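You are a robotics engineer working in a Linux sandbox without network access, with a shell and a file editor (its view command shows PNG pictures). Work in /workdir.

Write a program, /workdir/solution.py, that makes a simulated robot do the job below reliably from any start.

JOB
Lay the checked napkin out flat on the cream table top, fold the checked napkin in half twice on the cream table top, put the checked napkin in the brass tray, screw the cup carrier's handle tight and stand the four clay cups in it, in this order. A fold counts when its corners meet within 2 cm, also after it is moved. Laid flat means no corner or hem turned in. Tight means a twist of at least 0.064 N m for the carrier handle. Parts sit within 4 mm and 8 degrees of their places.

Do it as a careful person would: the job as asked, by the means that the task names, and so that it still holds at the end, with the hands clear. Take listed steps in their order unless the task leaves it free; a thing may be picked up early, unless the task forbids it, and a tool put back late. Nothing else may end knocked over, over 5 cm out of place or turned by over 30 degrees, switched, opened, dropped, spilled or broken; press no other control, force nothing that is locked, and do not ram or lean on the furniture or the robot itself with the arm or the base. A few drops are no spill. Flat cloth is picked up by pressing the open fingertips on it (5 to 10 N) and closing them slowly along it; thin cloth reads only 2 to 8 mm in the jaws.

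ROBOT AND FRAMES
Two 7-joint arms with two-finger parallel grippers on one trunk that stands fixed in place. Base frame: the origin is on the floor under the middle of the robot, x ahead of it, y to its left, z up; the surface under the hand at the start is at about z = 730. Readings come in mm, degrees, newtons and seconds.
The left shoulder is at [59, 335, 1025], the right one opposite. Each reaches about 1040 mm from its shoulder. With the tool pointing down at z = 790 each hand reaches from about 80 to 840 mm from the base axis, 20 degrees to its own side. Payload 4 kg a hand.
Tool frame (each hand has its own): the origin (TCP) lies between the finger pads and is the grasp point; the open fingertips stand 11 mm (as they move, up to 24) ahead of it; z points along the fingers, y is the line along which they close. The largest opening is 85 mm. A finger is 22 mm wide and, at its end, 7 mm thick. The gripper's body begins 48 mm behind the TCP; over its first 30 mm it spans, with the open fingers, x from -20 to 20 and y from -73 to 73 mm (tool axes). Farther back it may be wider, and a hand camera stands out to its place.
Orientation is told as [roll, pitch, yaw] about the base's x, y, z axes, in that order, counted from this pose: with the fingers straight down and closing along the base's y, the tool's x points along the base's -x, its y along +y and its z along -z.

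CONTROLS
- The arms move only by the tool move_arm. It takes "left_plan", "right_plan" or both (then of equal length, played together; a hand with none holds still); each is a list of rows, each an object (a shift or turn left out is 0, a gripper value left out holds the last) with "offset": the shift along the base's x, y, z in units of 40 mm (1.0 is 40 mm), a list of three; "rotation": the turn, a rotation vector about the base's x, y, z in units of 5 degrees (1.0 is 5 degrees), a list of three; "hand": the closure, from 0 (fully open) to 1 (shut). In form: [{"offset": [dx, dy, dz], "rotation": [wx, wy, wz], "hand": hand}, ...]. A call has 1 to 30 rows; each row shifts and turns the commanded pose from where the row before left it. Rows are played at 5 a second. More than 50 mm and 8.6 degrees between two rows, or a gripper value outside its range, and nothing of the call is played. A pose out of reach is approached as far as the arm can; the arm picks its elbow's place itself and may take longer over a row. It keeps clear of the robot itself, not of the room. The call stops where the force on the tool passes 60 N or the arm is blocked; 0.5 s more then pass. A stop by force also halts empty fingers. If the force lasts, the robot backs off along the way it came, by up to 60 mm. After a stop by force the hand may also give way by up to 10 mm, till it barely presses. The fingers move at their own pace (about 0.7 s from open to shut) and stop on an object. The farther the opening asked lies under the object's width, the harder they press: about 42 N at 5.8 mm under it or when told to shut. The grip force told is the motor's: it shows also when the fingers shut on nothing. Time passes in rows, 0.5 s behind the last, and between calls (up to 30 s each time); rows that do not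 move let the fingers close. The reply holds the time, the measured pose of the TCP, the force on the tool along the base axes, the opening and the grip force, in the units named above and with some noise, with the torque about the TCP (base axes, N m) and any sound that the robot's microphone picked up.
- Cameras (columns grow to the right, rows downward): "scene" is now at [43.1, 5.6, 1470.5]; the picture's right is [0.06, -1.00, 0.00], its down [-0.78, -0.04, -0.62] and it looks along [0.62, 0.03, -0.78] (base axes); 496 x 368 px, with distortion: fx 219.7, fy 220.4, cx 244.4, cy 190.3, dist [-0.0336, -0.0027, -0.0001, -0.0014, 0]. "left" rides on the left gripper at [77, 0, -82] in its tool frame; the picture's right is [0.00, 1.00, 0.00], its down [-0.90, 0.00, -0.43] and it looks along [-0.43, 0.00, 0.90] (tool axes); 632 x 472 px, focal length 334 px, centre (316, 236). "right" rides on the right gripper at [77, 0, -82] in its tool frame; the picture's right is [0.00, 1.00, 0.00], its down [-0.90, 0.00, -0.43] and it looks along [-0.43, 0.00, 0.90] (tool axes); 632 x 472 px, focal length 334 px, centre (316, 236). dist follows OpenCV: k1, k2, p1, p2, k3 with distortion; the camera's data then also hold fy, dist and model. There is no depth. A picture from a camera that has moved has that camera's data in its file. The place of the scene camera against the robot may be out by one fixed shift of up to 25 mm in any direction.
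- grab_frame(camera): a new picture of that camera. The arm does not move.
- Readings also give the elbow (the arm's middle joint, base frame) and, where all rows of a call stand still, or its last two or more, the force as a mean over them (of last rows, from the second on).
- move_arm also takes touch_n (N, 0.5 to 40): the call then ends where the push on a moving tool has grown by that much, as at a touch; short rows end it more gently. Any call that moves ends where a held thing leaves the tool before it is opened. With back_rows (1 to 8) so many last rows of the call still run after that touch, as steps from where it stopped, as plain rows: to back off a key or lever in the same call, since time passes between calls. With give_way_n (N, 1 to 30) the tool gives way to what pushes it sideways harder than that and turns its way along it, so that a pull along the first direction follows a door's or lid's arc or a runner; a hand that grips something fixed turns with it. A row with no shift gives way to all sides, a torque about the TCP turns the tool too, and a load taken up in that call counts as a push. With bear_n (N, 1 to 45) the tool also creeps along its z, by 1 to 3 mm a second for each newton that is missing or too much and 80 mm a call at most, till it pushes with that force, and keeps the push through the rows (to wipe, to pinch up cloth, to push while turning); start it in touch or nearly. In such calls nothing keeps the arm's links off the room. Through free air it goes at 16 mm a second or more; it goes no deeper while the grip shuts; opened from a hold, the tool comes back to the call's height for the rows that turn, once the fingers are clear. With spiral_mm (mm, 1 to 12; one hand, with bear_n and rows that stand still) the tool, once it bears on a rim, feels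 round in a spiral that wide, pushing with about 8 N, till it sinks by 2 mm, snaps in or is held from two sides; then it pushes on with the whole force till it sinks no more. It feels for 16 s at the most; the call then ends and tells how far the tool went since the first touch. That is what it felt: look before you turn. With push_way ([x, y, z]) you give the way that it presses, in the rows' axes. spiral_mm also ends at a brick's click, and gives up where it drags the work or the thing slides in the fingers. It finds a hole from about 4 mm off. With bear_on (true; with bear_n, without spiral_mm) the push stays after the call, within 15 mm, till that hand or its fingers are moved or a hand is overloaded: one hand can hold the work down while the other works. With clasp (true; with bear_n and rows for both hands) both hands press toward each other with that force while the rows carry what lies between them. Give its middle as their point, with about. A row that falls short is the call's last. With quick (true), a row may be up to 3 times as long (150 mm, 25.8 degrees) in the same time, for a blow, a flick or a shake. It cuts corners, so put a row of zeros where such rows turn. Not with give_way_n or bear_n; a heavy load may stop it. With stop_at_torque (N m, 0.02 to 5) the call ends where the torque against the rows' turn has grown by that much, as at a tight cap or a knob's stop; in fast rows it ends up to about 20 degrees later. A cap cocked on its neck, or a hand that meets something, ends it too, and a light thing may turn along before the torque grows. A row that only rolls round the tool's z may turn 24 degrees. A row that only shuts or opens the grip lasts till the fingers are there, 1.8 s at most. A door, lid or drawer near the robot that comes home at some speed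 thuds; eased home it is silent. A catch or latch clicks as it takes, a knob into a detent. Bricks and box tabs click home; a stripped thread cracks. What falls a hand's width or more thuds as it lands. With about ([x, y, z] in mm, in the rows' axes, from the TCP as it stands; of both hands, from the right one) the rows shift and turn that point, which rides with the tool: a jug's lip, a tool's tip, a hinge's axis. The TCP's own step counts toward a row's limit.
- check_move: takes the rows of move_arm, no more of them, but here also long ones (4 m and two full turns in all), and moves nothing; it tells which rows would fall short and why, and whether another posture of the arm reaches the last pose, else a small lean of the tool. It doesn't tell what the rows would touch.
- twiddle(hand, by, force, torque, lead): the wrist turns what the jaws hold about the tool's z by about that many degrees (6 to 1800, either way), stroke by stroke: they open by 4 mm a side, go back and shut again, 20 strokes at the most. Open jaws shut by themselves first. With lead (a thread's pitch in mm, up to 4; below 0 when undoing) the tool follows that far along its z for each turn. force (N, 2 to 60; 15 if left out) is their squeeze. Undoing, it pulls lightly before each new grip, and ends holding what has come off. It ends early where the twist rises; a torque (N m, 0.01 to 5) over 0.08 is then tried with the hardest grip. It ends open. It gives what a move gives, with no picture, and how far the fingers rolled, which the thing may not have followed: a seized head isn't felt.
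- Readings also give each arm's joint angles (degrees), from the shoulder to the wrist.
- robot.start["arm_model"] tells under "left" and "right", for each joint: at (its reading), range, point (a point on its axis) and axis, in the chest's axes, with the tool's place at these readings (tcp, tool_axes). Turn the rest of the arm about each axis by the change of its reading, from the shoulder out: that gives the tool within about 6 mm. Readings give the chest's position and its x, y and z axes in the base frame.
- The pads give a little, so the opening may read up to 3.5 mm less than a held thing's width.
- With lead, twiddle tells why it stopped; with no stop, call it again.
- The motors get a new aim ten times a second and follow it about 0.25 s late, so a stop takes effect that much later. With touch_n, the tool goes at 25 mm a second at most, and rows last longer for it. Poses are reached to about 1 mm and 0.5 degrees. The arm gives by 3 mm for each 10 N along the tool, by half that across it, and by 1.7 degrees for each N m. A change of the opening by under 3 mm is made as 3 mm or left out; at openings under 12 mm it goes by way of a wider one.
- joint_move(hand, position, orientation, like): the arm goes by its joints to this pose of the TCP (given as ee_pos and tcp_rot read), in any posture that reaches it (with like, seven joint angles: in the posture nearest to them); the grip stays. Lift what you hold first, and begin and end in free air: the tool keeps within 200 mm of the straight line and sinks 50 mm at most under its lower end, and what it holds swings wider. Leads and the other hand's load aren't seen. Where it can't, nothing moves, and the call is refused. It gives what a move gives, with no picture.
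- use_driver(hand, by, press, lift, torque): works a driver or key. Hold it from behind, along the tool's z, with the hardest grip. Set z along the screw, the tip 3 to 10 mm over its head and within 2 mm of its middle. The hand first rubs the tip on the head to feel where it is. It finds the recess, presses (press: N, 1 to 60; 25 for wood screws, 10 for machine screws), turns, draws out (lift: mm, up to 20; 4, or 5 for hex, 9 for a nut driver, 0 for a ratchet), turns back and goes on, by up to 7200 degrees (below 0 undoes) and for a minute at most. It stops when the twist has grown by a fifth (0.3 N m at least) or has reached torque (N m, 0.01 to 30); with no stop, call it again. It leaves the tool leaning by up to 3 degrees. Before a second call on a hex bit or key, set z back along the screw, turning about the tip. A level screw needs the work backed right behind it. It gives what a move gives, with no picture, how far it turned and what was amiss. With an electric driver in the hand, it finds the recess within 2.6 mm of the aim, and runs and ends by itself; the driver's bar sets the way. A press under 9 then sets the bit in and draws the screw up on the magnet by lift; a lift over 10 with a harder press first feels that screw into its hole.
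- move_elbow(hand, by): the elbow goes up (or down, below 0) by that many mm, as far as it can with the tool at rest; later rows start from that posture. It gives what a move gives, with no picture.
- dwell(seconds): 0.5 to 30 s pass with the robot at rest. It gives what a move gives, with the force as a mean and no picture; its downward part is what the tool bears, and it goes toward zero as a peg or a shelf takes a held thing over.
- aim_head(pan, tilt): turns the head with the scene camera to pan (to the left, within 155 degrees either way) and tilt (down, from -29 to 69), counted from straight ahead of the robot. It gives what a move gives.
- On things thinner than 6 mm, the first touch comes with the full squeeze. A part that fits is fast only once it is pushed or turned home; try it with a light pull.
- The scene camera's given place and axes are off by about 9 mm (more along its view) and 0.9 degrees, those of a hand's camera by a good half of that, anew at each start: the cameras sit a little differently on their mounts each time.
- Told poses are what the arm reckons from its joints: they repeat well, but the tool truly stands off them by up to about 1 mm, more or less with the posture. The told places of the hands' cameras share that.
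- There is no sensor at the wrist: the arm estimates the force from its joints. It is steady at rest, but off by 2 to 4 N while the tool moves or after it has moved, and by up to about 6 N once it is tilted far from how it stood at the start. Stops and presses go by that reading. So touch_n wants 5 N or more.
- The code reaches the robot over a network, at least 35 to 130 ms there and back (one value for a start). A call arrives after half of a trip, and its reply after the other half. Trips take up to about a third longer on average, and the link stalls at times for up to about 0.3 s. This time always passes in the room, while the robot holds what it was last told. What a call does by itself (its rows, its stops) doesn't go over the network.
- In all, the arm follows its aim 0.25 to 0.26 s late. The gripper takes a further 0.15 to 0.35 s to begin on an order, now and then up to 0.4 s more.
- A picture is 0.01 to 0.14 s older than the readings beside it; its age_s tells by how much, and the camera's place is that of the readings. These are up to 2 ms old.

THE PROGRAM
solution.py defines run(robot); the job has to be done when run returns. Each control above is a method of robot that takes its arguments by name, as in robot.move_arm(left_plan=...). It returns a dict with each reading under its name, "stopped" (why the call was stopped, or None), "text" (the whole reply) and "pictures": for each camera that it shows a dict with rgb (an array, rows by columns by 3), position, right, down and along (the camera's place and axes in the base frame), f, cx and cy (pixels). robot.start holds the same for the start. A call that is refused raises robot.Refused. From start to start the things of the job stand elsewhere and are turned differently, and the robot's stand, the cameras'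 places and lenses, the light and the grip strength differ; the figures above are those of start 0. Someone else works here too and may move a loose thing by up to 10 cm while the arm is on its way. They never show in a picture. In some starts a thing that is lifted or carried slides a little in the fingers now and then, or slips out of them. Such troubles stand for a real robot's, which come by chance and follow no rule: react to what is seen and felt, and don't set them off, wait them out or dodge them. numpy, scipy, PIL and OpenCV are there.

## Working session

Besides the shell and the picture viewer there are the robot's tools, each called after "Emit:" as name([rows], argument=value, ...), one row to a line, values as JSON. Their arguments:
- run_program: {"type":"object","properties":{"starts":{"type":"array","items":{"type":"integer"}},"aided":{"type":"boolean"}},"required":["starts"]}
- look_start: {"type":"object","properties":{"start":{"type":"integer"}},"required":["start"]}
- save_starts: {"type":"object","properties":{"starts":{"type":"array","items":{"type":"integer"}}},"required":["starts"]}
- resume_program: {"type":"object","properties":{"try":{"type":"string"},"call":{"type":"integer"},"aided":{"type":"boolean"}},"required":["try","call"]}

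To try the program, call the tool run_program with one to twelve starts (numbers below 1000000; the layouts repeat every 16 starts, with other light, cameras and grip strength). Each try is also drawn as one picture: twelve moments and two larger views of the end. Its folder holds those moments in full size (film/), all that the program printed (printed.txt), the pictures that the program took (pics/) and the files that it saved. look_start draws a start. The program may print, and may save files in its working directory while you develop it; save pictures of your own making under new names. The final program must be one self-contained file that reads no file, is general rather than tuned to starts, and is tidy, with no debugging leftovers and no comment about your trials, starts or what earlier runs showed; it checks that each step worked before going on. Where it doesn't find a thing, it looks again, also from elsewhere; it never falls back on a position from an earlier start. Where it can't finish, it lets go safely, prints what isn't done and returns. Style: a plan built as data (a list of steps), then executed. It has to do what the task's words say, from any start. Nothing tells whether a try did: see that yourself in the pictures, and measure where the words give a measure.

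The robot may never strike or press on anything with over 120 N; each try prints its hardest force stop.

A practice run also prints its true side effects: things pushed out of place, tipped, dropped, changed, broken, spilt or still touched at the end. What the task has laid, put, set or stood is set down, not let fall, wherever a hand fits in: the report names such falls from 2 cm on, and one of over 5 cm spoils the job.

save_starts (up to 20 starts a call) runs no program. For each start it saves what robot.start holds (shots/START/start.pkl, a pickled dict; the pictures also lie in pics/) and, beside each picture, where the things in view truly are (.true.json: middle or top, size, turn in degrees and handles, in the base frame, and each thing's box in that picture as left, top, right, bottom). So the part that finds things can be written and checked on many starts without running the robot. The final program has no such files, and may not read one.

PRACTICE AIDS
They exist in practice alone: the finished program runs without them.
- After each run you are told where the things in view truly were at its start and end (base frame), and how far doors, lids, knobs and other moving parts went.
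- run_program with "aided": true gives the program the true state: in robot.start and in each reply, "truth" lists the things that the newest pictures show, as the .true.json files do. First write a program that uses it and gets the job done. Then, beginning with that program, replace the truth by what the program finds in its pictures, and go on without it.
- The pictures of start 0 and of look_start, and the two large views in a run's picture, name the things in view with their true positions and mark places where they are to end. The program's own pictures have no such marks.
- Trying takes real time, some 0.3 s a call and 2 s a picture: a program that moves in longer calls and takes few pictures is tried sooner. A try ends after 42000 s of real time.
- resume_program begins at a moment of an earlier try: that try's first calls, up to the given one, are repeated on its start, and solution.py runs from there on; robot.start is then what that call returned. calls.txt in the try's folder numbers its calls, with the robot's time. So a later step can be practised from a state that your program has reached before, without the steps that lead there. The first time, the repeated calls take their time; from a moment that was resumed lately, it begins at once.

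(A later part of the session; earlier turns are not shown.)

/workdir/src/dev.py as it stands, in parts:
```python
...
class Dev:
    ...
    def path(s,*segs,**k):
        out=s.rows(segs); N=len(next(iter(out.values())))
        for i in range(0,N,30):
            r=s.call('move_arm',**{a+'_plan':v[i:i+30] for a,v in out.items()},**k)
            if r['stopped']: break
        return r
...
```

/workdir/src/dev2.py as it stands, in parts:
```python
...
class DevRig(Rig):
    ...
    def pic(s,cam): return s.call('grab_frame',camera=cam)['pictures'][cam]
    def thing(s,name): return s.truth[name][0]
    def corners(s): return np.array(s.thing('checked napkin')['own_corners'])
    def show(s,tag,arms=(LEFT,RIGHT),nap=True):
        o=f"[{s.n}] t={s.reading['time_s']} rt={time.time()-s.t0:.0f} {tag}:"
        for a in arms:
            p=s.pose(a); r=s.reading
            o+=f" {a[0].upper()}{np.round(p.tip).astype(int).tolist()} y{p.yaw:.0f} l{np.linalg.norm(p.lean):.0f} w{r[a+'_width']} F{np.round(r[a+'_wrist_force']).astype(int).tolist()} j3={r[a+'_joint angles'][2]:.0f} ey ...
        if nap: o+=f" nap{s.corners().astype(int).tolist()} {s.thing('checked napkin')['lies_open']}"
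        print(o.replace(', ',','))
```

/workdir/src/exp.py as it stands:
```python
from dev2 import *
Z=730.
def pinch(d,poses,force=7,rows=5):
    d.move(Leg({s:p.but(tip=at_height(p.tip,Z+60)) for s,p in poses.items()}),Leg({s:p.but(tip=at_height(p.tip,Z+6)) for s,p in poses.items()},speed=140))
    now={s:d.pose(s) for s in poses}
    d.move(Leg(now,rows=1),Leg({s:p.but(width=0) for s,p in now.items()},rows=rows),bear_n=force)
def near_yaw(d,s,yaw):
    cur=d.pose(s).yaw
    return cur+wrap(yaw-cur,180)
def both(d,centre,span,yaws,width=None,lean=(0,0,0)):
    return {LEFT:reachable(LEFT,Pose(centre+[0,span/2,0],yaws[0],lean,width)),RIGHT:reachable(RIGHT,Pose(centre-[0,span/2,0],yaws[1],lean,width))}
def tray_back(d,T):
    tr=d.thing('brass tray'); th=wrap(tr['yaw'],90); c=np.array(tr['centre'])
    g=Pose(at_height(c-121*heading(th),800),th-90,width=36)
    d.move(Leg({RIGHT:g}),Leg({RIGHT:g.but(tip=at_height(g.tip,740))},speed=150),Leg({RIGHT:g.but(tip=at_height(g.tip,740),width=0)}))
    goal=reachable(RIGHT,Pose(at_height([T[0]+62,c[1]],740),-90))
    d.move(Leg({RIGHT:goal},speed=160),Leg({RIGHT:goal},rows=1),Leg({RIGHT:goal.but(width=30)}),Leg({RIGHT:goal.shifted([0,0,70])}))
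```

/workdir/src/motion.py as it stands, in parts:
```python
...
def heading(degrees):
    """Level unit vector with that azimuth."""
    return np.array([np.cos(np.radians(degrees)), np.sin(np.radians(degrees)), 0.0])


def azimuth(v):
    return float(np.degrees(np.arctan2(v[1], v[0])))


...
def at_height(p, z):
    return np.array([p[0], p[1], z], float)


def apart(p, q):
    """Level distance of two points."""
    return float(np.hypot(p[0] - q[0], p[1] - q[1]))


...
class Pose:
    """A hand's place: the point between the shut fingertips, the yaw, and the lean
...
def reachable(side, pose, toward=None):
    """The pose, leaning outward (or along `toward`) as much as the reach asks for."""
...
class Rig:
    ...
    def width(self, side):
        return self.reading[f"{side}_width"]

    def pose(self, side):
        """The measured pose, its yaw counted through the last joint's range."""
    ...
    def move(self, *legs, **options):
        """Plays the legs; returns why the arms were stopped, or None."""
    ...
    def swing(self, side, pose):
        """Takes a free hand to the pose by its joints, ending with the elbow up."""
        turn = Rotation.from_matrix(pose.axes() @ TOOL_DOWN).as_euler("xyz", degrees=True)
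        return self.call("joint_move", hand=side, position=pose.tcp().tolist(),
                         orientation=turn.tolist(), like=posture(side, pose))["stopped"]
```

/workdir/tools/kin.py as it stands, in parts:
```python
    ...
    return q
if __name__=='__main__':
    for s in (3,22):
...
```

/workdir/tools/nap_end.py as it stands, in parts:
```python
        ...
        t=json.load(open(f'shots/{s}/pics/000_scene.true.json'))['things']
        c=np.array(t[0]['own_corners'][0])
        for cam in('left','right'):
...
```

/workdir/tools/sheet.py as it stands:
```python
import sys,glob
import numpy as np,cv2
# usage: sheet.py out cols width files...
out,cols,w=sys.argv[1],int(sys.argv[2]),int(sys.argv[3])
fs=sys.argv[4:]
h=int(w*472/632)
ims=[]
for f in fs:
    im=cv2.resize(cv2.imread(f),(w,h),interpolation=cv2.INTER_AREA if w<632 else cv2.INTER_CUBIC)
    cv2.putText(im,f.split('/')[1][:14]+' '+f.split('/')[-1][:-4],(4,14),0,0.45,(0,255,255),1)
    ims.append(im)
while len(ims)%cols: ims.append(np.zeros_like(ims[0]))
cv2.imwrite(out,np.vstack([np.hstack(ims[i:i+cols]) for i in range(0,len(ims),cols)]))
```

View /workdir/viz/a.png

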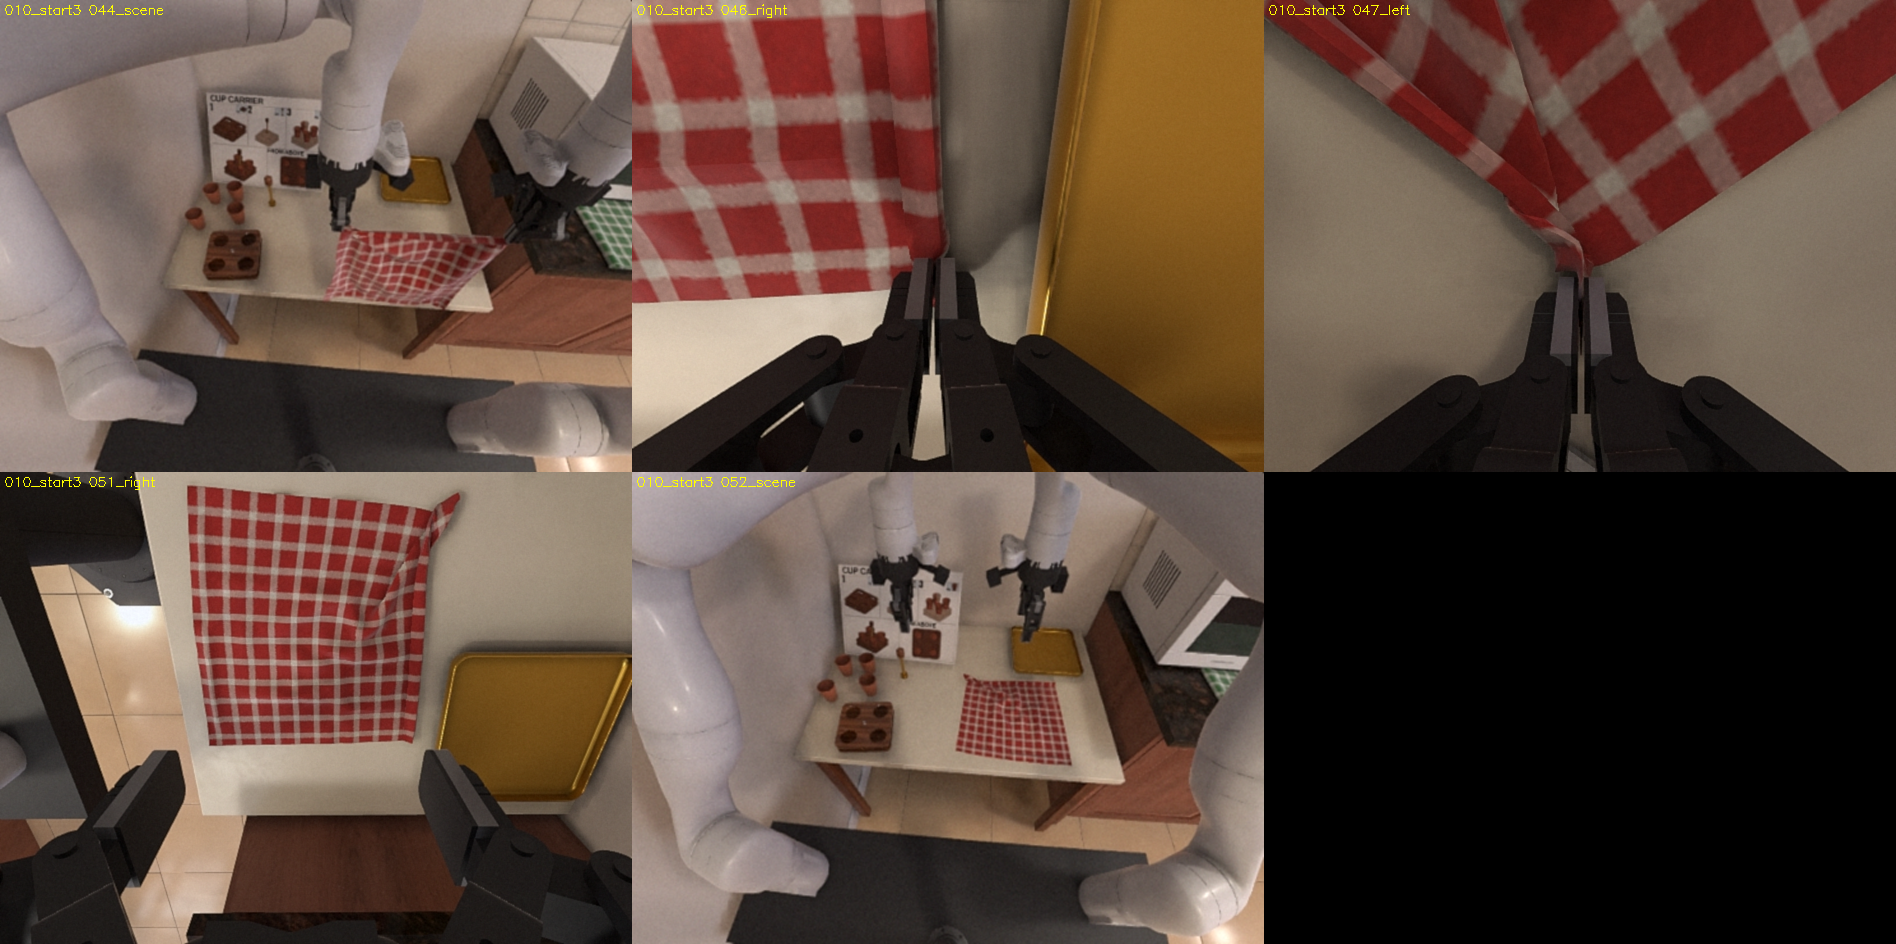

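```bash
cd /workdir
cat > tools/rect.py <<'E'
"""rect.py out z scale files.pkl... : top views from saved shots (x up, y left), truth corners marked"""
import sys,pickle,numpy as np,cv2
def rect(p,z,x0,x1,y0,y1,s):
    xs=np.arange(x1,x0,-1/s); ys=np.arange(y1,y0,-1/s)
    X,Y=np.meshgrid(xs,ys,indexing='ij')
    d=np.stack([X,Y,np.full_like(X,z)],-1)-np.array(p['position'])
    a=np.maximum(d@np.array(p['along']),1e-3); u=d@np.array(p['right'])/a; v=d@np.array(p['down'])/a
    if p.get('dist') is not None:
        k1,k2,p1,p2,k3=p['dist']; r=np.minimum(u*u+v*v,4); g=1+k1*r+k2*r*r+k3*r**3
        u,v=u*g+2*p1*u*v+p2*(r+2*u*u),v*g+p1*(r+2*v*v)+2*p2*u*v
    return cv2.remap(np.array(p['rgb'])[...,::-1].copy(),(u*p['f']+p['cx']).astype('f4'),(v*p.get('fy',p['f'])+p['cy']).astype('f4'),cv2.INTER_CUBIC)
if __name__=='__main__':
    out,s=sys.argv[1],float(sys.argv[2]); ims=[]
    for f in sys.argv[3:]:
        d=pickle.load(open(f,'rb')); nap=[t for t in d['truth'] or [] if t['name']=='checked napkin']
        c=nap[0]['centre'] if nap else [560,-160]; h=220
        im=rect(d['pic'],731,c[0]-h,c[0]+h,c[1]-h,c[1]+h,s)
        for i,k in enumerate(nap[0]['own_corners'] if nap else []):
            q=(int((c[1]+h-k[1])*s),int((c[0]+h-k[0])*s)); cv2.circle(im,q,3,(255,255,0),1); cv2.putText(im,str(i),(q[0]+5,q[1]-5),0,.4,(255,255,0))
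        ims.append(im)
    cv2.imwrite(out,np.hstack(ims))
E
cat > solution.py <<'E'
import sys; sys.path.insert(0,'/workdir/src')
from exp import *
def run(robot):
    d=DevRig(robot); d.pic('scene')
    T=at_height(d.thing('cream table top')['top'],0)
    def P(x,y,z): return T+[x,y,Z+z]
    def look(tag):
        d.move(Leg({LEFT:Pose(P(-130,130,330),90),RIGHT:Pose(P(-130,-180,360),270,width=85)})); d.pic(RIGHT); d.show(tag)
    cs=d.corners(); ax=azimuth(cs[3]-cs[2])
    pl=Pose(cs[3]-11*heading(ax+45),ax+45,width=18)
    pr=Pose(cs[2]+13*heading(ax-45),ax+135,width=22)
    pinch(d,{LEFT:reachable(LEFT,pl,heading(pl.yaw)),RIGHT:reachable(RIGHT,pr,heading(pr.yaw))},rows=4); d.pic(LEFT); d.pic(RIGHT); d.show('pinched')
    if min(d.width(LEFT),d.width(RIGHT))<.5: return
    yaws=(135,225); span=304
    d.move(Leg(both(d,P(-150,-200,230),span,yaws)),Leg(both(d,P(150,-210,350),span,yaws)),Leg(both(d,P(150,-210,325),span,yaws),rows=2)); d.pic('scene'); d.show('up')
    d.move(Leg(both(d,P(-20,-200,250),span,yaws),speed=200),Leg(both(d,P(-220,-190,60),span,yaws),speed=200),Leg(both(d,P(-280,-190,4),span,yaws),speed=120))
    d.move(Leg(both(d,P(-280,-190,4),span+8,yaws,26),rows=3),Leg(both(d,P(-280,-190,4),span+8,yaws),rows=2),Leg(both(d,P(-280,-190,60),span+8,yaws)))
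    look('laid')
    if d.thing('checked napkin')['lies_open']<.93: return
    cs=d.corners(); ax=azimuth(cs[0]-cs[1])
    pl=Pose(cs[0]-11*heading(ax-45),ax-45,width=18)
    pr=Pose(cs[1]+11*heading(ax+45),ax+225,width=18)
    pinch(d,{LEFT:reachable(LEFT,pl,heading(pl.yaw)),RIGHT:reachable(RIGHT,pr,heading(pr.yaw))},rows=4); d.show('pinched')
    if min(d.width(LEFT),d.width(RIGHT))<.5: return
    a=(cs[0]+cs[1])/2; b=(cs[2]+cs[3])/2; yaws=(90,270); span=306
    def Q(s,z): return at_height(a+s*(b-a),Z+z)
    d.move(Leg(both(d,Q(.2,90),span,(60,300)),speed=200),Leg(both(d,Q(.5,130),span,yaws),speed=200),Leg(both(d,Q(.8,80),span,yaws),speed=200),Leg(both(d,Q(.98,6),span,yaws),speed=120)); d.pic(LEFT); d.pic(RIGHT); d.show('over')
    d.move(Leg(both(d,Q(.98,6),span+6,yaws,26),rows=3),Leg(both(d,Q(.98,6),span+6,yaws),rows=2),Leg(both(d,Q(.98,60),span+6,yaws)))
    look('folded')
E
```

```text
(no output)
```

Emit:
resume_program(try="010_start3", call=40, aided=true)

```text
start 3: the program ran to its end; ended at 103 s after 11 calls; force stops 0; side effects: none; picture: runs/011_start3/film.png
truly, at the start (base frame, mm): checked napkin middle [605.0, -3.0, 746.0], its own corners [[613.0, 113.0, 732.0], [589.0, 2.0, 730.0], [608.0, -122.0, 731.0], [643.0, 27.0, 730.0]], 17% lying open; cream table top top [670.0, 10.0, 730.0], turned -90.0 degrees; tea tray top [634.0, -299.0, 734.0], turned -104.0 degrees; cup carrier middle [458.0, 289.0, 753.0], turned -83.0 degrees; clay tea cup middle [569.0, 437.0, 762.0], turned 108.0 degrees; clay tea cup middle [604.0, 310.0, 762.0], turned 124.0 degrees; clay tea cup middle [685.0, 416.0, 762.0], turned -91.0 degrees; clay tea cup middle [702.0, 338.0, 762.0], turned -90.0 degrees; carrier handle middle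 [686.0, 210.0, 793.0], turned -114.0 degrees; brass tray middle [634.0, -299.0, 741.0], turned -104.0 degrees; carrier leaflet middle [862.0, 238.0, 863.0], turned -93.0 degrees
truly, at the end (base frame, mm): checked napkin middle [552.0, -160.0, 733.0], its own corners [[705.0, 2.0, 731.0], [674.0, -320.0, 732.0], [381.0, -321.0, 736.0], [404.0, 12.0, 731.0]], 86% lying open; cream table top top [670.0, 10.0, 730.0], turned -90.0 degrees; tea tray top [852.0, -299.0, 734.0], turned -90.0 degrees; cup carrier middle [458.0, 289.0, 753.0], turned -83.0 degrees; clay tea cup middle [569.0, 437.0, 762.0], turned 108.0 degrees; clay tea cup middle [604.0, 310.0, 762.0], turned 124.0 degrees; clay tea cup middle [685.0, 416.0, 762.0], turned -91.0 degrees; clay tea cup middle [702.0, 338.0, 762.0], turned -90.0 degrees; carrier handle middle [686.0, 210.0, 793.0], turned -114.0 degrees; carrier leaflet middle [862.0, 238.0, 863.0], turned -93.0 degrees
truly, parts that move: microwave turntable turns from 0 (shut) to 90 (open) degrees: 0 at the start, 0 to 0 on the way, 0 at the end; microwave door turns from 0 (shut) to 100 (open) degrees: 0 at the start, 0 to 0 on the way, 0 at the end
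  stopped: stopped in row 4 (right hand): the held thing left the tool; the commanded pose is now the measured one
[5] t=90.6 rt=30 pinched: L[413,2,732] y131 l1 w2.5 F[0,0,2] j3=1 ey=128 R[394,-313,732] y222 l0 w5.3 F[1,0,1] j3=4 ey=-311 nap[[705,2,731],[673,-320,732],[384,-320,737],[405,11,731]] 0.85
[7] t=94.6 rt=41 up: L[821,-48,1055] y135 l36 w4.8 F[1,2,1] j3=2 ey=182 R[820,-352,1055] y225 l23 w5.3 F[0,1,1] j3=9 ey=-334 nap[[705,2,731],[673,-320,732],[383,-322,736],[404,12,731]] 0.86
[11] t=102.9 rt=61 laid: L[540,141,1061] y90 l0 w26.9 F[0,-1,0] j3=-7 ey=274 R[540,-170,1090] y270 l0 w85.1 F[0,0,0] j3=-3 ey=-279 nap[[705,2,731],[674,-320,732],[381,-321,736],[404,12,731]] 0.86
```

```bash
cd /workdir && ls runs/011_start3/pics runs/011_start3/shots; python3 tools/rect.py viz/b.png 2 runs/010_start3/shots/011_right.pkl runs/011_start3/shots/011_right.pkl; python3 tools/sheet.py viz/a.png 2 632 $(ls runs/011_start3/pics/*.png | tail -4 | head -2); python3 - <<'E'
import cv2,numpy as np
a=cv2.imread('/workdir/viz/a.png'); b=cv2.imread('/workdir/viz/b.png'); 
a=cv2.resize(a,(b.shape[1],int(a.shape[0]*b.shape[1]/a.shape[1])))
cv2.imwrite('/workdir/viz/a.png',np.vstack([a,b]))
E
```

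```text
runs/011_start3/pics:
055_scene.json
055_scene.png
056_scene.json
056_scene.png
060_left.json
060_left.png
061_right.json
061_right.png
063_scene.json
063_scene.png
068_right.json
068_right.png

runs/011_start3/shots:
001_scene.pkl
004_left.pkl
005_right.pkl
007_scene.pkl
011_right.pkl
```

View /workdir/viz/a.png

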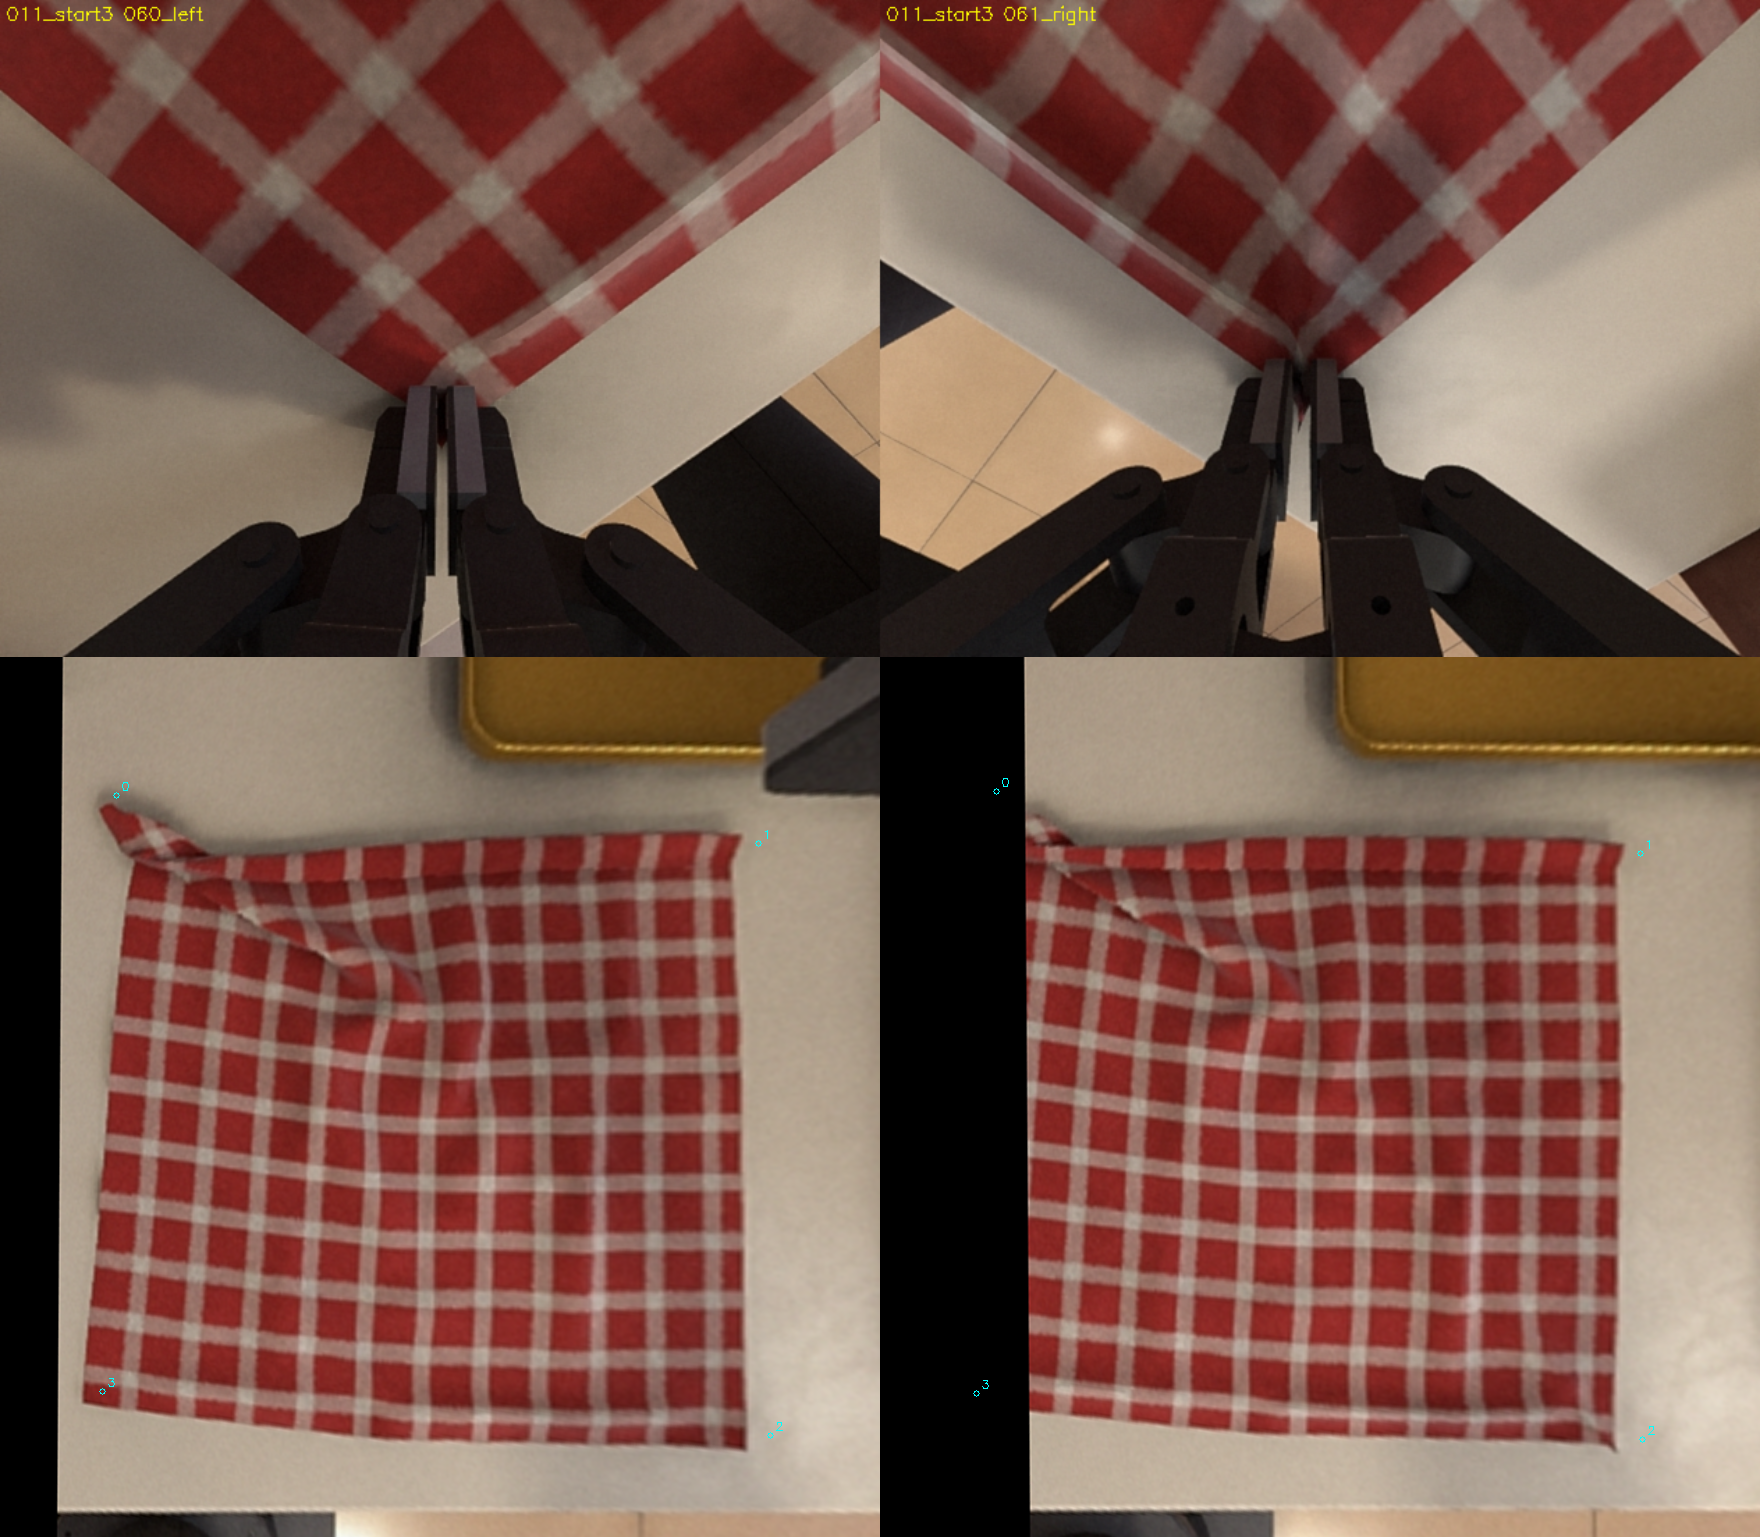

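```bash
cd /workdir
python3 - <<'E'
import re
s=open('/workdir/src/exp.py').read()
s=s.replace("""    d.move(Leg(now,rows=1),Leg({s:p.but(width=0) for s,p in now.items()},rows=rows),bear_n=force)
""","""    st=d.move(Leg(now,rows=1),Leg({s:p.but(width=0) for s,p in now.items()},rows=rows),bear_n=force)
    for k in range(2):
        if not st: break
        print('   widths',[d.width(s) for s in poses])
        st=d.move(Leg({s:d.pose(s).but(width=0) for s in poses},rows=1),Leg({s:d.pose(s).but(width=0) for s in poses},rows=2),bear_n=force)
""")
open('/workdir/src/exp.py','w').write(s)
E
```

```text
(no output)
```

Emit:
resume_program(try="010_start3", call=40, aided=true)

```text
start 3: the program ran to its end; ended at 92 s after 5 calls; force stops 0; side effects: tea napkin is still touched; picture: runs/012_start3/film.png
truly, at the start (base frame, mm): checked napkin middle [605.0, -3.0, 746.0], its own corners [[613.0, 113.0, 732.0], [589.0, 2.0, 730.0], [608.0, -122.0, 731.0], [643.0, 27.0, 730.0]], 17% lying open; cream table top top [670.0, 10.0, 730.0], turned -90.0 degrees; tea tray top [634.0, -299.0, 734.0], turned -104.0 degrees; cup carrier middle [458.0, 289.0, 753.0], turned -83.0 degrees; clay tea cup middle [569.0, 437.0, 762.0], turned 108.0 degrees; clay tea cup middle [604.0, 310.0, 762.0], turned 124.0 degrees; clay tea cup middle [685.0, 416.0, 762.0], turned -91.0 degrees; clay tea cup middle [702.0, 338.0, 762.0], turned -90.0 degrees; carrier handle middle [686.0, 210.0, 793.0], turned -114.0 degrees; brass tray middle [634.0, -299.0, 741.0], turned -104.0 degrees; carrier leaflet middle [862.0, 238.0, 863.0], turned -93.0 degrees
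truly, at the end (base frame, mm): checked napkin middle [552.0, -160.0, 733.0], its own corners [[704.0, 3.0, 731.0], [673.0, -320.0, 732.0], [385.0, -321.0, 738.0], [405.0, 10.0, 730.0]], 83% lying open; tea tray top [852.0, -299.0, 734.0], turned -90.0 degrees; cup carrier middle [458.0, 289.0, 753.0], turned -83.0 degrees; clay tea cup middle [569.0, 437.0, 762.0], turned 108.0 degrees; clay tea cup middle [604.0, 310.0, 762.0], turned 124.0 degrees; clay tea cup middle [685.0, 416.0, 762.0], turned -91.0 degrees; clay tea cup middle [702.0, 338.0, 762.0], turned -90.0 degrees; carrier handle middle [686.0, 210.0, 793.0], turned -114.0 degrees
[5] t=91.8 rt=34 pinched: L[413,1,732] y131 l1 w0.0 F[1,-1,6] j3=2 ey=128 R[394,-313,732] y221 l0 w1.7 F[1,0,8] j3=5 ey=-308 nap[[704,3,731],[673,-320,732],[385,-321,738],[405,10,730]] 0.83
```

```bash
cd /workdir
sed -i 's/cs\[3\]-11\*heading(ax+45),ax+45,width=18/cs[3]-17*heading(ax+45),ax+45,width=30/; s/cs\[2\]+13\*heading(ax-45),ax+135,width=22/cs[2]+17*heading(ax-45),ax+135,width=30/; s/cs\[0\]-11\*heading(ax-45),ax-45,width=18/cs[0]-17*heading(ax-45),ax-45,width=30/; s/cs\[1\]+11\*heading(ax+45),ax+225,width=18/cs[1]+17*heading(ax+45),ax+225,width=30/; s/span=304/span=293/; s/span=306/span=287/; s/,26)/,32)/g; s/span+8/span+14/g; s/span+6/span+16/g; s/,rows=4)/,rows=5)/g; s/(60,300)/(45,315)/; s/yaws=(90,270); span/yaws=(70,290); span/' solution.py; cat solution.py | grep -n "span=\|Pose(cs"
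```

```text
10:    pl=Pose(cs[3]-17*heading(ax+45),ax+45,width=30)
11:    pr=Pose(cs[2]+17*heading(ax-45),ax+135,width=30)
14:    yaws=(135,225); span=293
21:    pl=Pose(cs[0]-17*heading(ax-45),ax-45,width=30)
22:    pr=Pose(cs[1]+17*heading(ax+45),ax+225,width=30)
25:    a=(cs[0]+cs[1])/2; b=(cs[2]+cs[3])/2; yaws=(70,290); span=287
```

Emit:
resume_program(try="010_start3", call=40, aided=true)

```text
start 3: the program ran to its end; ended at 124 s after 19 calls; force stops 0; side effects: none; picture: runs/013_start3/film.png
truly, at the start (base frame, mm): checked napkin middle [605.0, -3.0, 746.0], its own corners [[613.0, 113.0, 732.0], [589.0, 2.0, 730.0], [608.0, -122.0, 731.0], [643.0, 27.0, 730.0]], 17% lying open; cream table top top [670.0, 10.0, 730.0], turned -90.0 degrees; tea tray top [634.0, -299.0, 734.0], turned -104.0 degrees; cup carrier middle [458.0, 289.0, 753.0], turned -83.0 degrees; clay tea cup middle [569.0, 437.0, 762.0], turned 108.0 degrees; clay tea cup middle [604.0, 310.0, 762.0], turned 124.0 degrees; clay tea cup middle [685.0, 416.0, 762.0], turned -91.0 degrees; clay tea cup middle [702.0, 338.0, 762.0], turned -90.0 degrees; carrier handle middle [686.0, 210.0, 793.0], turned -114.0 degrees; brass tray middle [634.0, -299.0, 741.0], turned -104.0 degrees; carrier leaflet middle [862.0, 238.0, 863.0], turned -93.0 degrees
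truly, at the end (base frame, mm): checked napkin middle [447.0, -177.0, 733.0], its own corners [[386.0, -11.0, 745.0], [406.0, -338.0, 737.0], [384.0, -348.0, 736.0], [376.0, -14.0, 731.0]], 44% lying open; cream table top top [670.0, 10.0, 730.0], turned -90.0 degrees; tea tray top [852.0, -299.0, 734.0], turned -90.0 degrees; cup carrier middle [458.0, 289.0, 753.0], turned -83.0 degrees; clay tea cup middle [569.0, 437.0, 762.0], turned 108.0 degrees; clay tea cup middle [604.0, 310.0, 762.0], turned 124.0 degrees; clay tea cup middle [685.0, 416.0, 762.0], turned -91.0 degrees; clay tea cup middle [702.0, 338.0, 762.0], turned -90.0 degrees; carrier handle middle [686.0, 210.0, 793.0], turned -114.0 degrees; carrier leaflet middle [862.0, 238.0, 863.0], turned -93.0 degrees
truly, parts that move: microwave turntable turns from 0 (shut) to 90 (open) degrees: 0 at the start, 0 to 0 on the way, 0 at the end; microwave door turns from 0 (shut) to 100 (open) degrees: 0 at the start, 0 to 0 on the way, 0 at the end
[5] t=91.9 rt=39 pinched: L[417,-4,732] y131 l1 w1.7 F[0,-4,6] j3=1 ey=126 R[396,-309,732] y222 l0 w1.7 F[-1,3,8] j3=6 ey=-303 nap[[707,5,745],[669,-321,732],[384,-320,735],[407,11,735]] 0.83
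[7] t=95.9 rt=75 up: L[819,-51,1051] y135 l36 w1.7 F[1,1,0] j3=2 ey=177 R[820,-348,1052] y225 l22 w1.7 F[0,0,0] j3=11 ey=-331 nap[[825,-33,760],[831,-362,769],[808,-359,1051],[809,-38,1046]] 0.12
[11] t=105.0 rt=126 laid: L[540,141,1061] y90 l0 w32.8 F[-1,-1,1] j3=-6 ey=273 R[540,-170,1090] y270 l0 w84.8 F[0,1,0] j3=-0 ey=-276 nap[[700,-3,742],[703,-336,741],[376,-340,735],[374,-14,731]] 0.94
[13] t=116.1 rt=184 pinched: L[689,-18,732] y46 l0 w2.0 F[0,-2,7] j3=-13 ey=152 R[692,-322,732] y316 l0 w1.7 F[1,2,7] j3=-9 ey=-356 nap[[699,-7,741],[709,-336,731],[387,-349,735],[379,-15,731]] 0.9
[16] t=119.2 rt=225 over: L[382,-33,733] y70 l0 w2.0 F[2,0,9] j3=-9 ey=130 R[380,-322,733] y290 l0 w1.7 F[1,1,3] j3=-3 ey=-339 nap[[386,-18,742],[396,-335,733],[379,-349,736],[371,-14,731]] 0.44
[19] t=123.7 rt=250 folded: L[540,141,1060] y90 l0 w31.9 F[0,0,0] j3=-6 ey=271 R[540,-170,1090] y270 l0 w85.1 F[0,0,-1] j3=-4 ey=-282 nap[[386,-11,745],[406,-338,737],[384,-348,736],[376,-14,731]] 0.44
```

```bash
cd /workdir && ls runs/013_start3/shots; cat > tools/stack.py <<'E'
import cv2,numpy as np,sys
ims=[cv2.imread(f) for f in sys.argv[2:]]; w=min(i.shape[1] for i in ims)
cv2.imwrite(sys.argv[1],np.vstack([cv2.resize(a,(w,int(a.shape[0]*w/a.shape[1])),interpolation=cv2.INTER_AREA) for a in ims]))
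E
python3 tools/rect.py viz/b.png 1.6 runs/013_start3/shots/011_right.pkl runs/013_start3/shots/019_right.pkl; python3 tools/sheet.py viz/a.png 3 500 $(ls runs/013_start3/pics/*.png | tail -5 | sed -n '1p;3p;4p'); python3 tools/stack.py viz/a.png viz/a.png viz/b.png; cat runs/013_start3/calls.txt | tail -19
```

```text
001_scene.pkl
004_left.pkl
005_right.pkl
007_scene.pkl
011_right.pkl
015_left.pkl
016_right.pkl
019_right.pkl
41 84.2 s grab_frame
42 87.5 s move_arm
43 91.9 s move_arm
44 92.0 s grab_frame
45 92.1 s grab_frame
46 95.9 s move_arm
47 96.0 s grab_frame
48 100.0 s move_arm
49 102.7 s move_arm
50 105.0 s move_arm
51 105.1 s grab_frame
52 107.9 s move_arm
53 116.1 s move_arm
54 119.2 s move_arm
55 119.3 s grab_frame
56 119.4 s grab_frame
57 121.5 s move_arm
58 123.7 s move_arm
59 123.8 s grab_frame
```

View /workdir/viz/a.png

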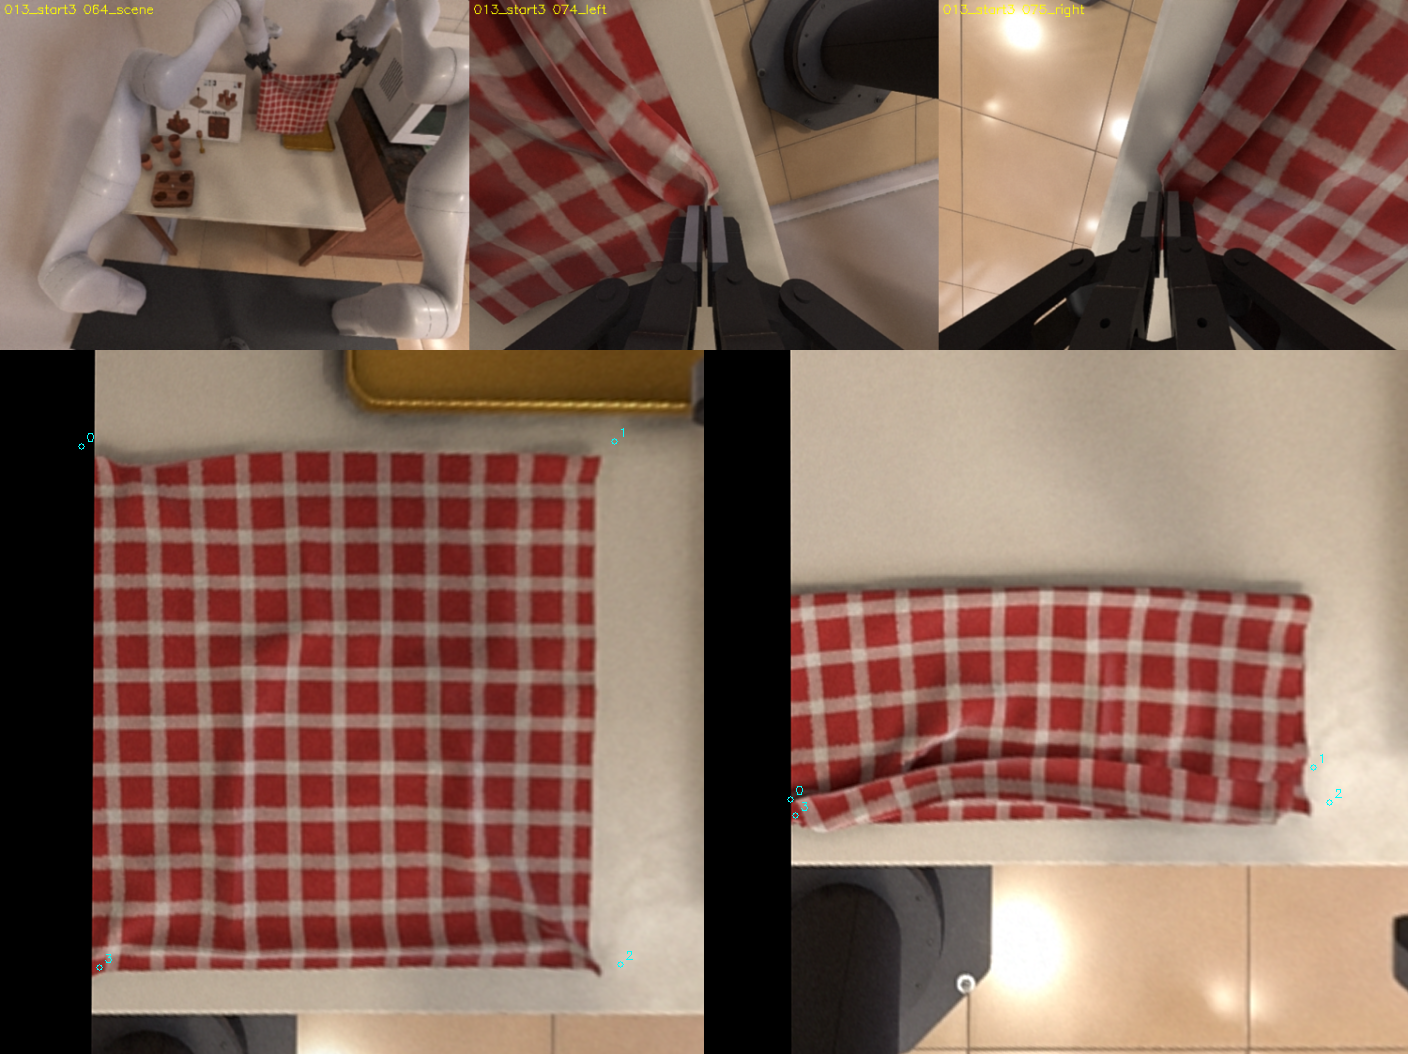

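```bash
cd /workdir
cat > solution.py <<'E'
import sys; sys.path.insert(0,'/workdir/src')
from exp import *
def run(robot):
    d=DevRig(robot); d.pic('scene')
    T=at_height(d.thing('cream table top')['top'],0)
    def P(x,y,z): return T+[x,y,Z+z]
    def look(tag):
        d.move(Leg({LEFT:Pose(P(-130,170,330),90),RIGHT:Pose(P(-170,-110,340),270,width=85)})); d.pic(RIGHT); d.show(tag)
    def pair(c,az,span,width=None):   # az: from right hand to left hand
        u=heading(az); return {LEFT:reachable(LEFT,Pose(c+u*span/2,az+180,width=width)),RIGHT:reachable(RIGHT,Pose(c-u*span/2,az,width=width))}
    def pairo(c,az,span,width=None):
        return pair(c,az,span,width)
    def drape(a,b,inset,w=30):
        az=azimuth(a-b); span=apart(a,b)-2*inset
        pinch(d,pair((a+b)/2,az,span,w)); return az,span
    def lay(end,lead,az,span,hang,drag):
        u=heading(lead); e=at_height(end,Z)
        def Q(s,z,w=None): return pair(e-s*u+[0,0,z],az,span,w)
        d.move(Leg(Q(hang+drag,hang+25)),Leg(Q(hang+drag,hang),rows=2)); d.pic('scene'); d.show('hang')
        d.move(Leg(Q(hang*.75,hang*.72),speed=200),Leg(Q(45,30),speed=200),Leg(Q(0,7),speed=110))
        d.move(Leg(Q(0,7,22),rows=2),Leg(Q(0,7),rows=2),Leg(Q(-18,8),rows=2),Leg(Q(-22,60)))
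    cs=d.corners(); a=(cs[0]+cs[3])/2; b=(cs[1]+cs[2])/2
    d.move(Leg({LEFT:Pose(P(-130,130,330),270),RIGHT:Pose(P(-130,-300,330),90)})) if 0 else None
    az=azimuth(a-b); span=apart(a,b)-18
    def pair(c,az,span,width=None):
        u=heading(az); out={}
        for s,sg in((LEFT,1),(RIGHT,-1)):
            yaw=az+(0 if (s==LEFT)==(span>250) else 180)
            out[s]=reachable(s,Pose(c+sg*u*span/2,yaw,width=width))
        return out
    az,span=drape(a,b,9); d.show('pinched')
    if min(d.width(LEFT),d.width(RIGHT))<.5: return
    d.move(Leg(pair(at_height((a+b)/2,Z+120),az,span),speed=200))
    lay(P(-265,-170,0),180,90,span,165,90); look('fold1')
    cs=d.corners(); near=P(-278,-170,0); far=cs.mean(0)
    # strip: crease near, hems far.  left takes the crease (near), right the hems (far)
    near[1]=far[1]; near[2]=far[2]; near[0]=far[0]-167
    az,span=drape(near,far,10); d.pic(LEFT); d.pic(RIGHT); d.show('pinched')
    if min(d.width(LEFT),d.width(RIGHT))<.5: return
    d.move(Leg(pair(at_height((near+far)/2,Z+130),az,span),speed=200))
    lay(P(-190,20,0),90,180,span,165,90); look('fold2')
E
```

```text
(no output)
```

Emit:
resume_program(try="013_start3", call=51, aided=true)

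```text
start 3: the program ran to its end; ended at 152 s after 21 calls; force stops 0; side effects: none; picture: runs/014_start3/film.png
truly, at the start (base frame, mm): checked napkin middle [605.0, -3.0, 746.0], its own corners [[613.0, 113.0, 732.0], [589.0, 2.0, 730.0], [608.0, -122.0, 731.0], [643.0, 27.0, 730.0]], 17% lying open; cream table top top [670.0, 10.0, 730.0], turned -90.0 degrees; tea tray top [634.0, -299.0, 734.0], turned -104.0 degrees; cup carrier middle [458.0, 289.0, 753.0], turned -83.0 degrees; clay tea cup middle [569.0, 437.0, 762.0], turned 108.0 degrees; clay tea cup middle [604.0, 310.0, 762.0], turned 124.0 degrees; clay tea cup middle [685.0, 416.0, 762.0], turned -91.0 degrees; clay tea cup middle [702.0, 338.0, 762.0], turned -90.0 degrees; carrier handle middle [686.0, 210.0, 793.0], turned -114.0 degrees; brass tray middle [634.0, -299.0, 741.0], turned -104.0 degrees; carrier leaflet middle [862.0, 238.0, 863.0], turned -93.0 degrees
truly, at the end (base frame, mm): checked napkin middle [485.0, -40.0, 735.0], its own corners [[566.0, -115.0, 731.0], [572.0, -121.0, 748.0], [571.0, -126.0, 734.0], [552.0, -126.0, 731.0]], 26% lying open; cream table top top [670.0, 10.0, 730.0], turned -90.0 degrees; tea tray top [852.0, -299.0, 734.0], turned -90.0 degrees; cup carrier middle [458.0, 289.0, 753.0], turned -83.0 degrees; clay tea cup middle [569.0, 437.0, 762.0], turned 108.0 degrees; clay tea cup middle [604.0, 310.0, 762.0], turned 124.0 degrees; clay tea cup middle [685.0, 416.0, 762.0], turned -91.0 degrees; clay tea cup middle [702.0, 338.0, 762.0], turned -90.0 degrees; carrier handle middle [686.0, 210.0, 793.0], turned -114.0 degrees; carrier leaflet middle [862.0, 238.0, 863.0], turned -93.0 degrees
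truly, parts that move: microwave turntable turns from 0 (shut) to 90 (open) degrees: 0 at the start, 0 to 0 on the way, 0 at the end; microwave door turns from 0 (shut) to 100 (open) degrees: 0 at the start, 0 to 0 on the way, 0 at the end
[3] t=116.0 rt=72 pinched: L[538,-19,732] y90 l0 w7.6 F[-1,0,8] j3=-5 ey=145 R[540,-328,732] y270 l0 w1.7 F[0,1,6] j3=0 ey=-334 nap[[692,-3,743],[695,-338,740],[382,-342,735],[385,-7,731]] 0.91
[6] t=119.0 rt=97 hang: L[659,-5,895] y90 l0 w7.6 F[1,1,2] j3=-6 ey=161 R[659,-315,894] y270 l0 w1.7 F[0,1,1] j3=1 ey=-326 nap[[686,6,740],[674,-325,739],[651,-324,733],[656,8,742]] 0.11
[10] t=127.0 rt=141 fold1: L[541,179,1059] y90 l0 w22.4 F[0,0,2] j3=-5 ey=287 R[499,-101,1070] y270 l0 w85.1 F[0,1,-1] j3=-5 ey=-260 nap[[562,7,747],[560,-325,746],[561,-327,731],[555,7,737]] 0.5
[14] t=140.2 rt=279 pinched: L[403,-159,732] y-0 l0 w2.0 F[-1,1,7] j3=-23 ey=87 R[551,-159,732] y180 l0 w2.5 F[-1,-1,6] j3=15 ey=-186 nap[[561,-7,747],[569,-309,744],[568,-313,731],[555,-5,737]] 0.46
[17] t=144.2 rt=337 hang: L[402,-165,862] y-0 l0 w2.0 F[1,0,1] j3=16 ey=56 R[551,-192,888] y180 l0 w2.5 F[-1,3,-1] j3=18 ey=-226 nap[[578,-185,735],[581,-228,744],[588,-213,733],[573,-202,733]] 0.1
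[21] t=152.0 rt=394 fold2: L[539,181,1060] y90 l0 w22.1 F[0,0,1] j3=41 ey=203 R[500,-100,1069] y270 l0 w85.1 F[0,1,-1] j3=-1 ey=-252 nap[[566,-115,731],[572,-121,748],[571,-126,734],[552,-126,731]] 0.26
```

```bash
cd /workdir && ls runs/014_start3/shots runs/014_start3/pics | grep -v json; python3 tools/rect.py viz/b.png 1.6 runs/014_start3/shots/010_right.pkl runs/014_start3/shots/021_right.pkl; python3 tools/sheet.py viz/a.png 3 500 $(ls runs/014_start3/pics/*.png | tail -4 | head -3); python3 tools/stack.py viz/a.png viz/a.png viz/b.png; cat runs/014_start3/calls.txt | tail -21
```

```text
runs/014_start3/pics:
070_right.png
071_scene.png
077_scene.png
082_right.png
086_left.png
087_right.png
090_scene.png
095_right.png

runs/014_start3/shots:
001_scene.pkl
006_scene.pkl
010_right.pkl
013_left.pkl
014_right.pkl
017_scene.pkl
021_right.pkl
52 105.2 s grab_frame
53 107.8 s move_arm
54 116.0 s move_arm
55 117.1 s move_arm
56 119.0 s move_arm
57 119.0 s grab_frame
58 121.7 s move_arm
59 124.0 s move_arm
60 127.0 s move_arm
61 127.0 s grab_frame
62 132.0 s move_arm
63 140.2 s move_arm
64 140.2 s grab_frame
65 140.3 s grab_frame
66 143.3 s move_arm
67 144.2 s move_arm
68 144.3 s grab_frame
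69 146.8 s move_arm
70 149.0 s move_arm
71 152.0 s move_arm
72 152.0 s grab_frame
```

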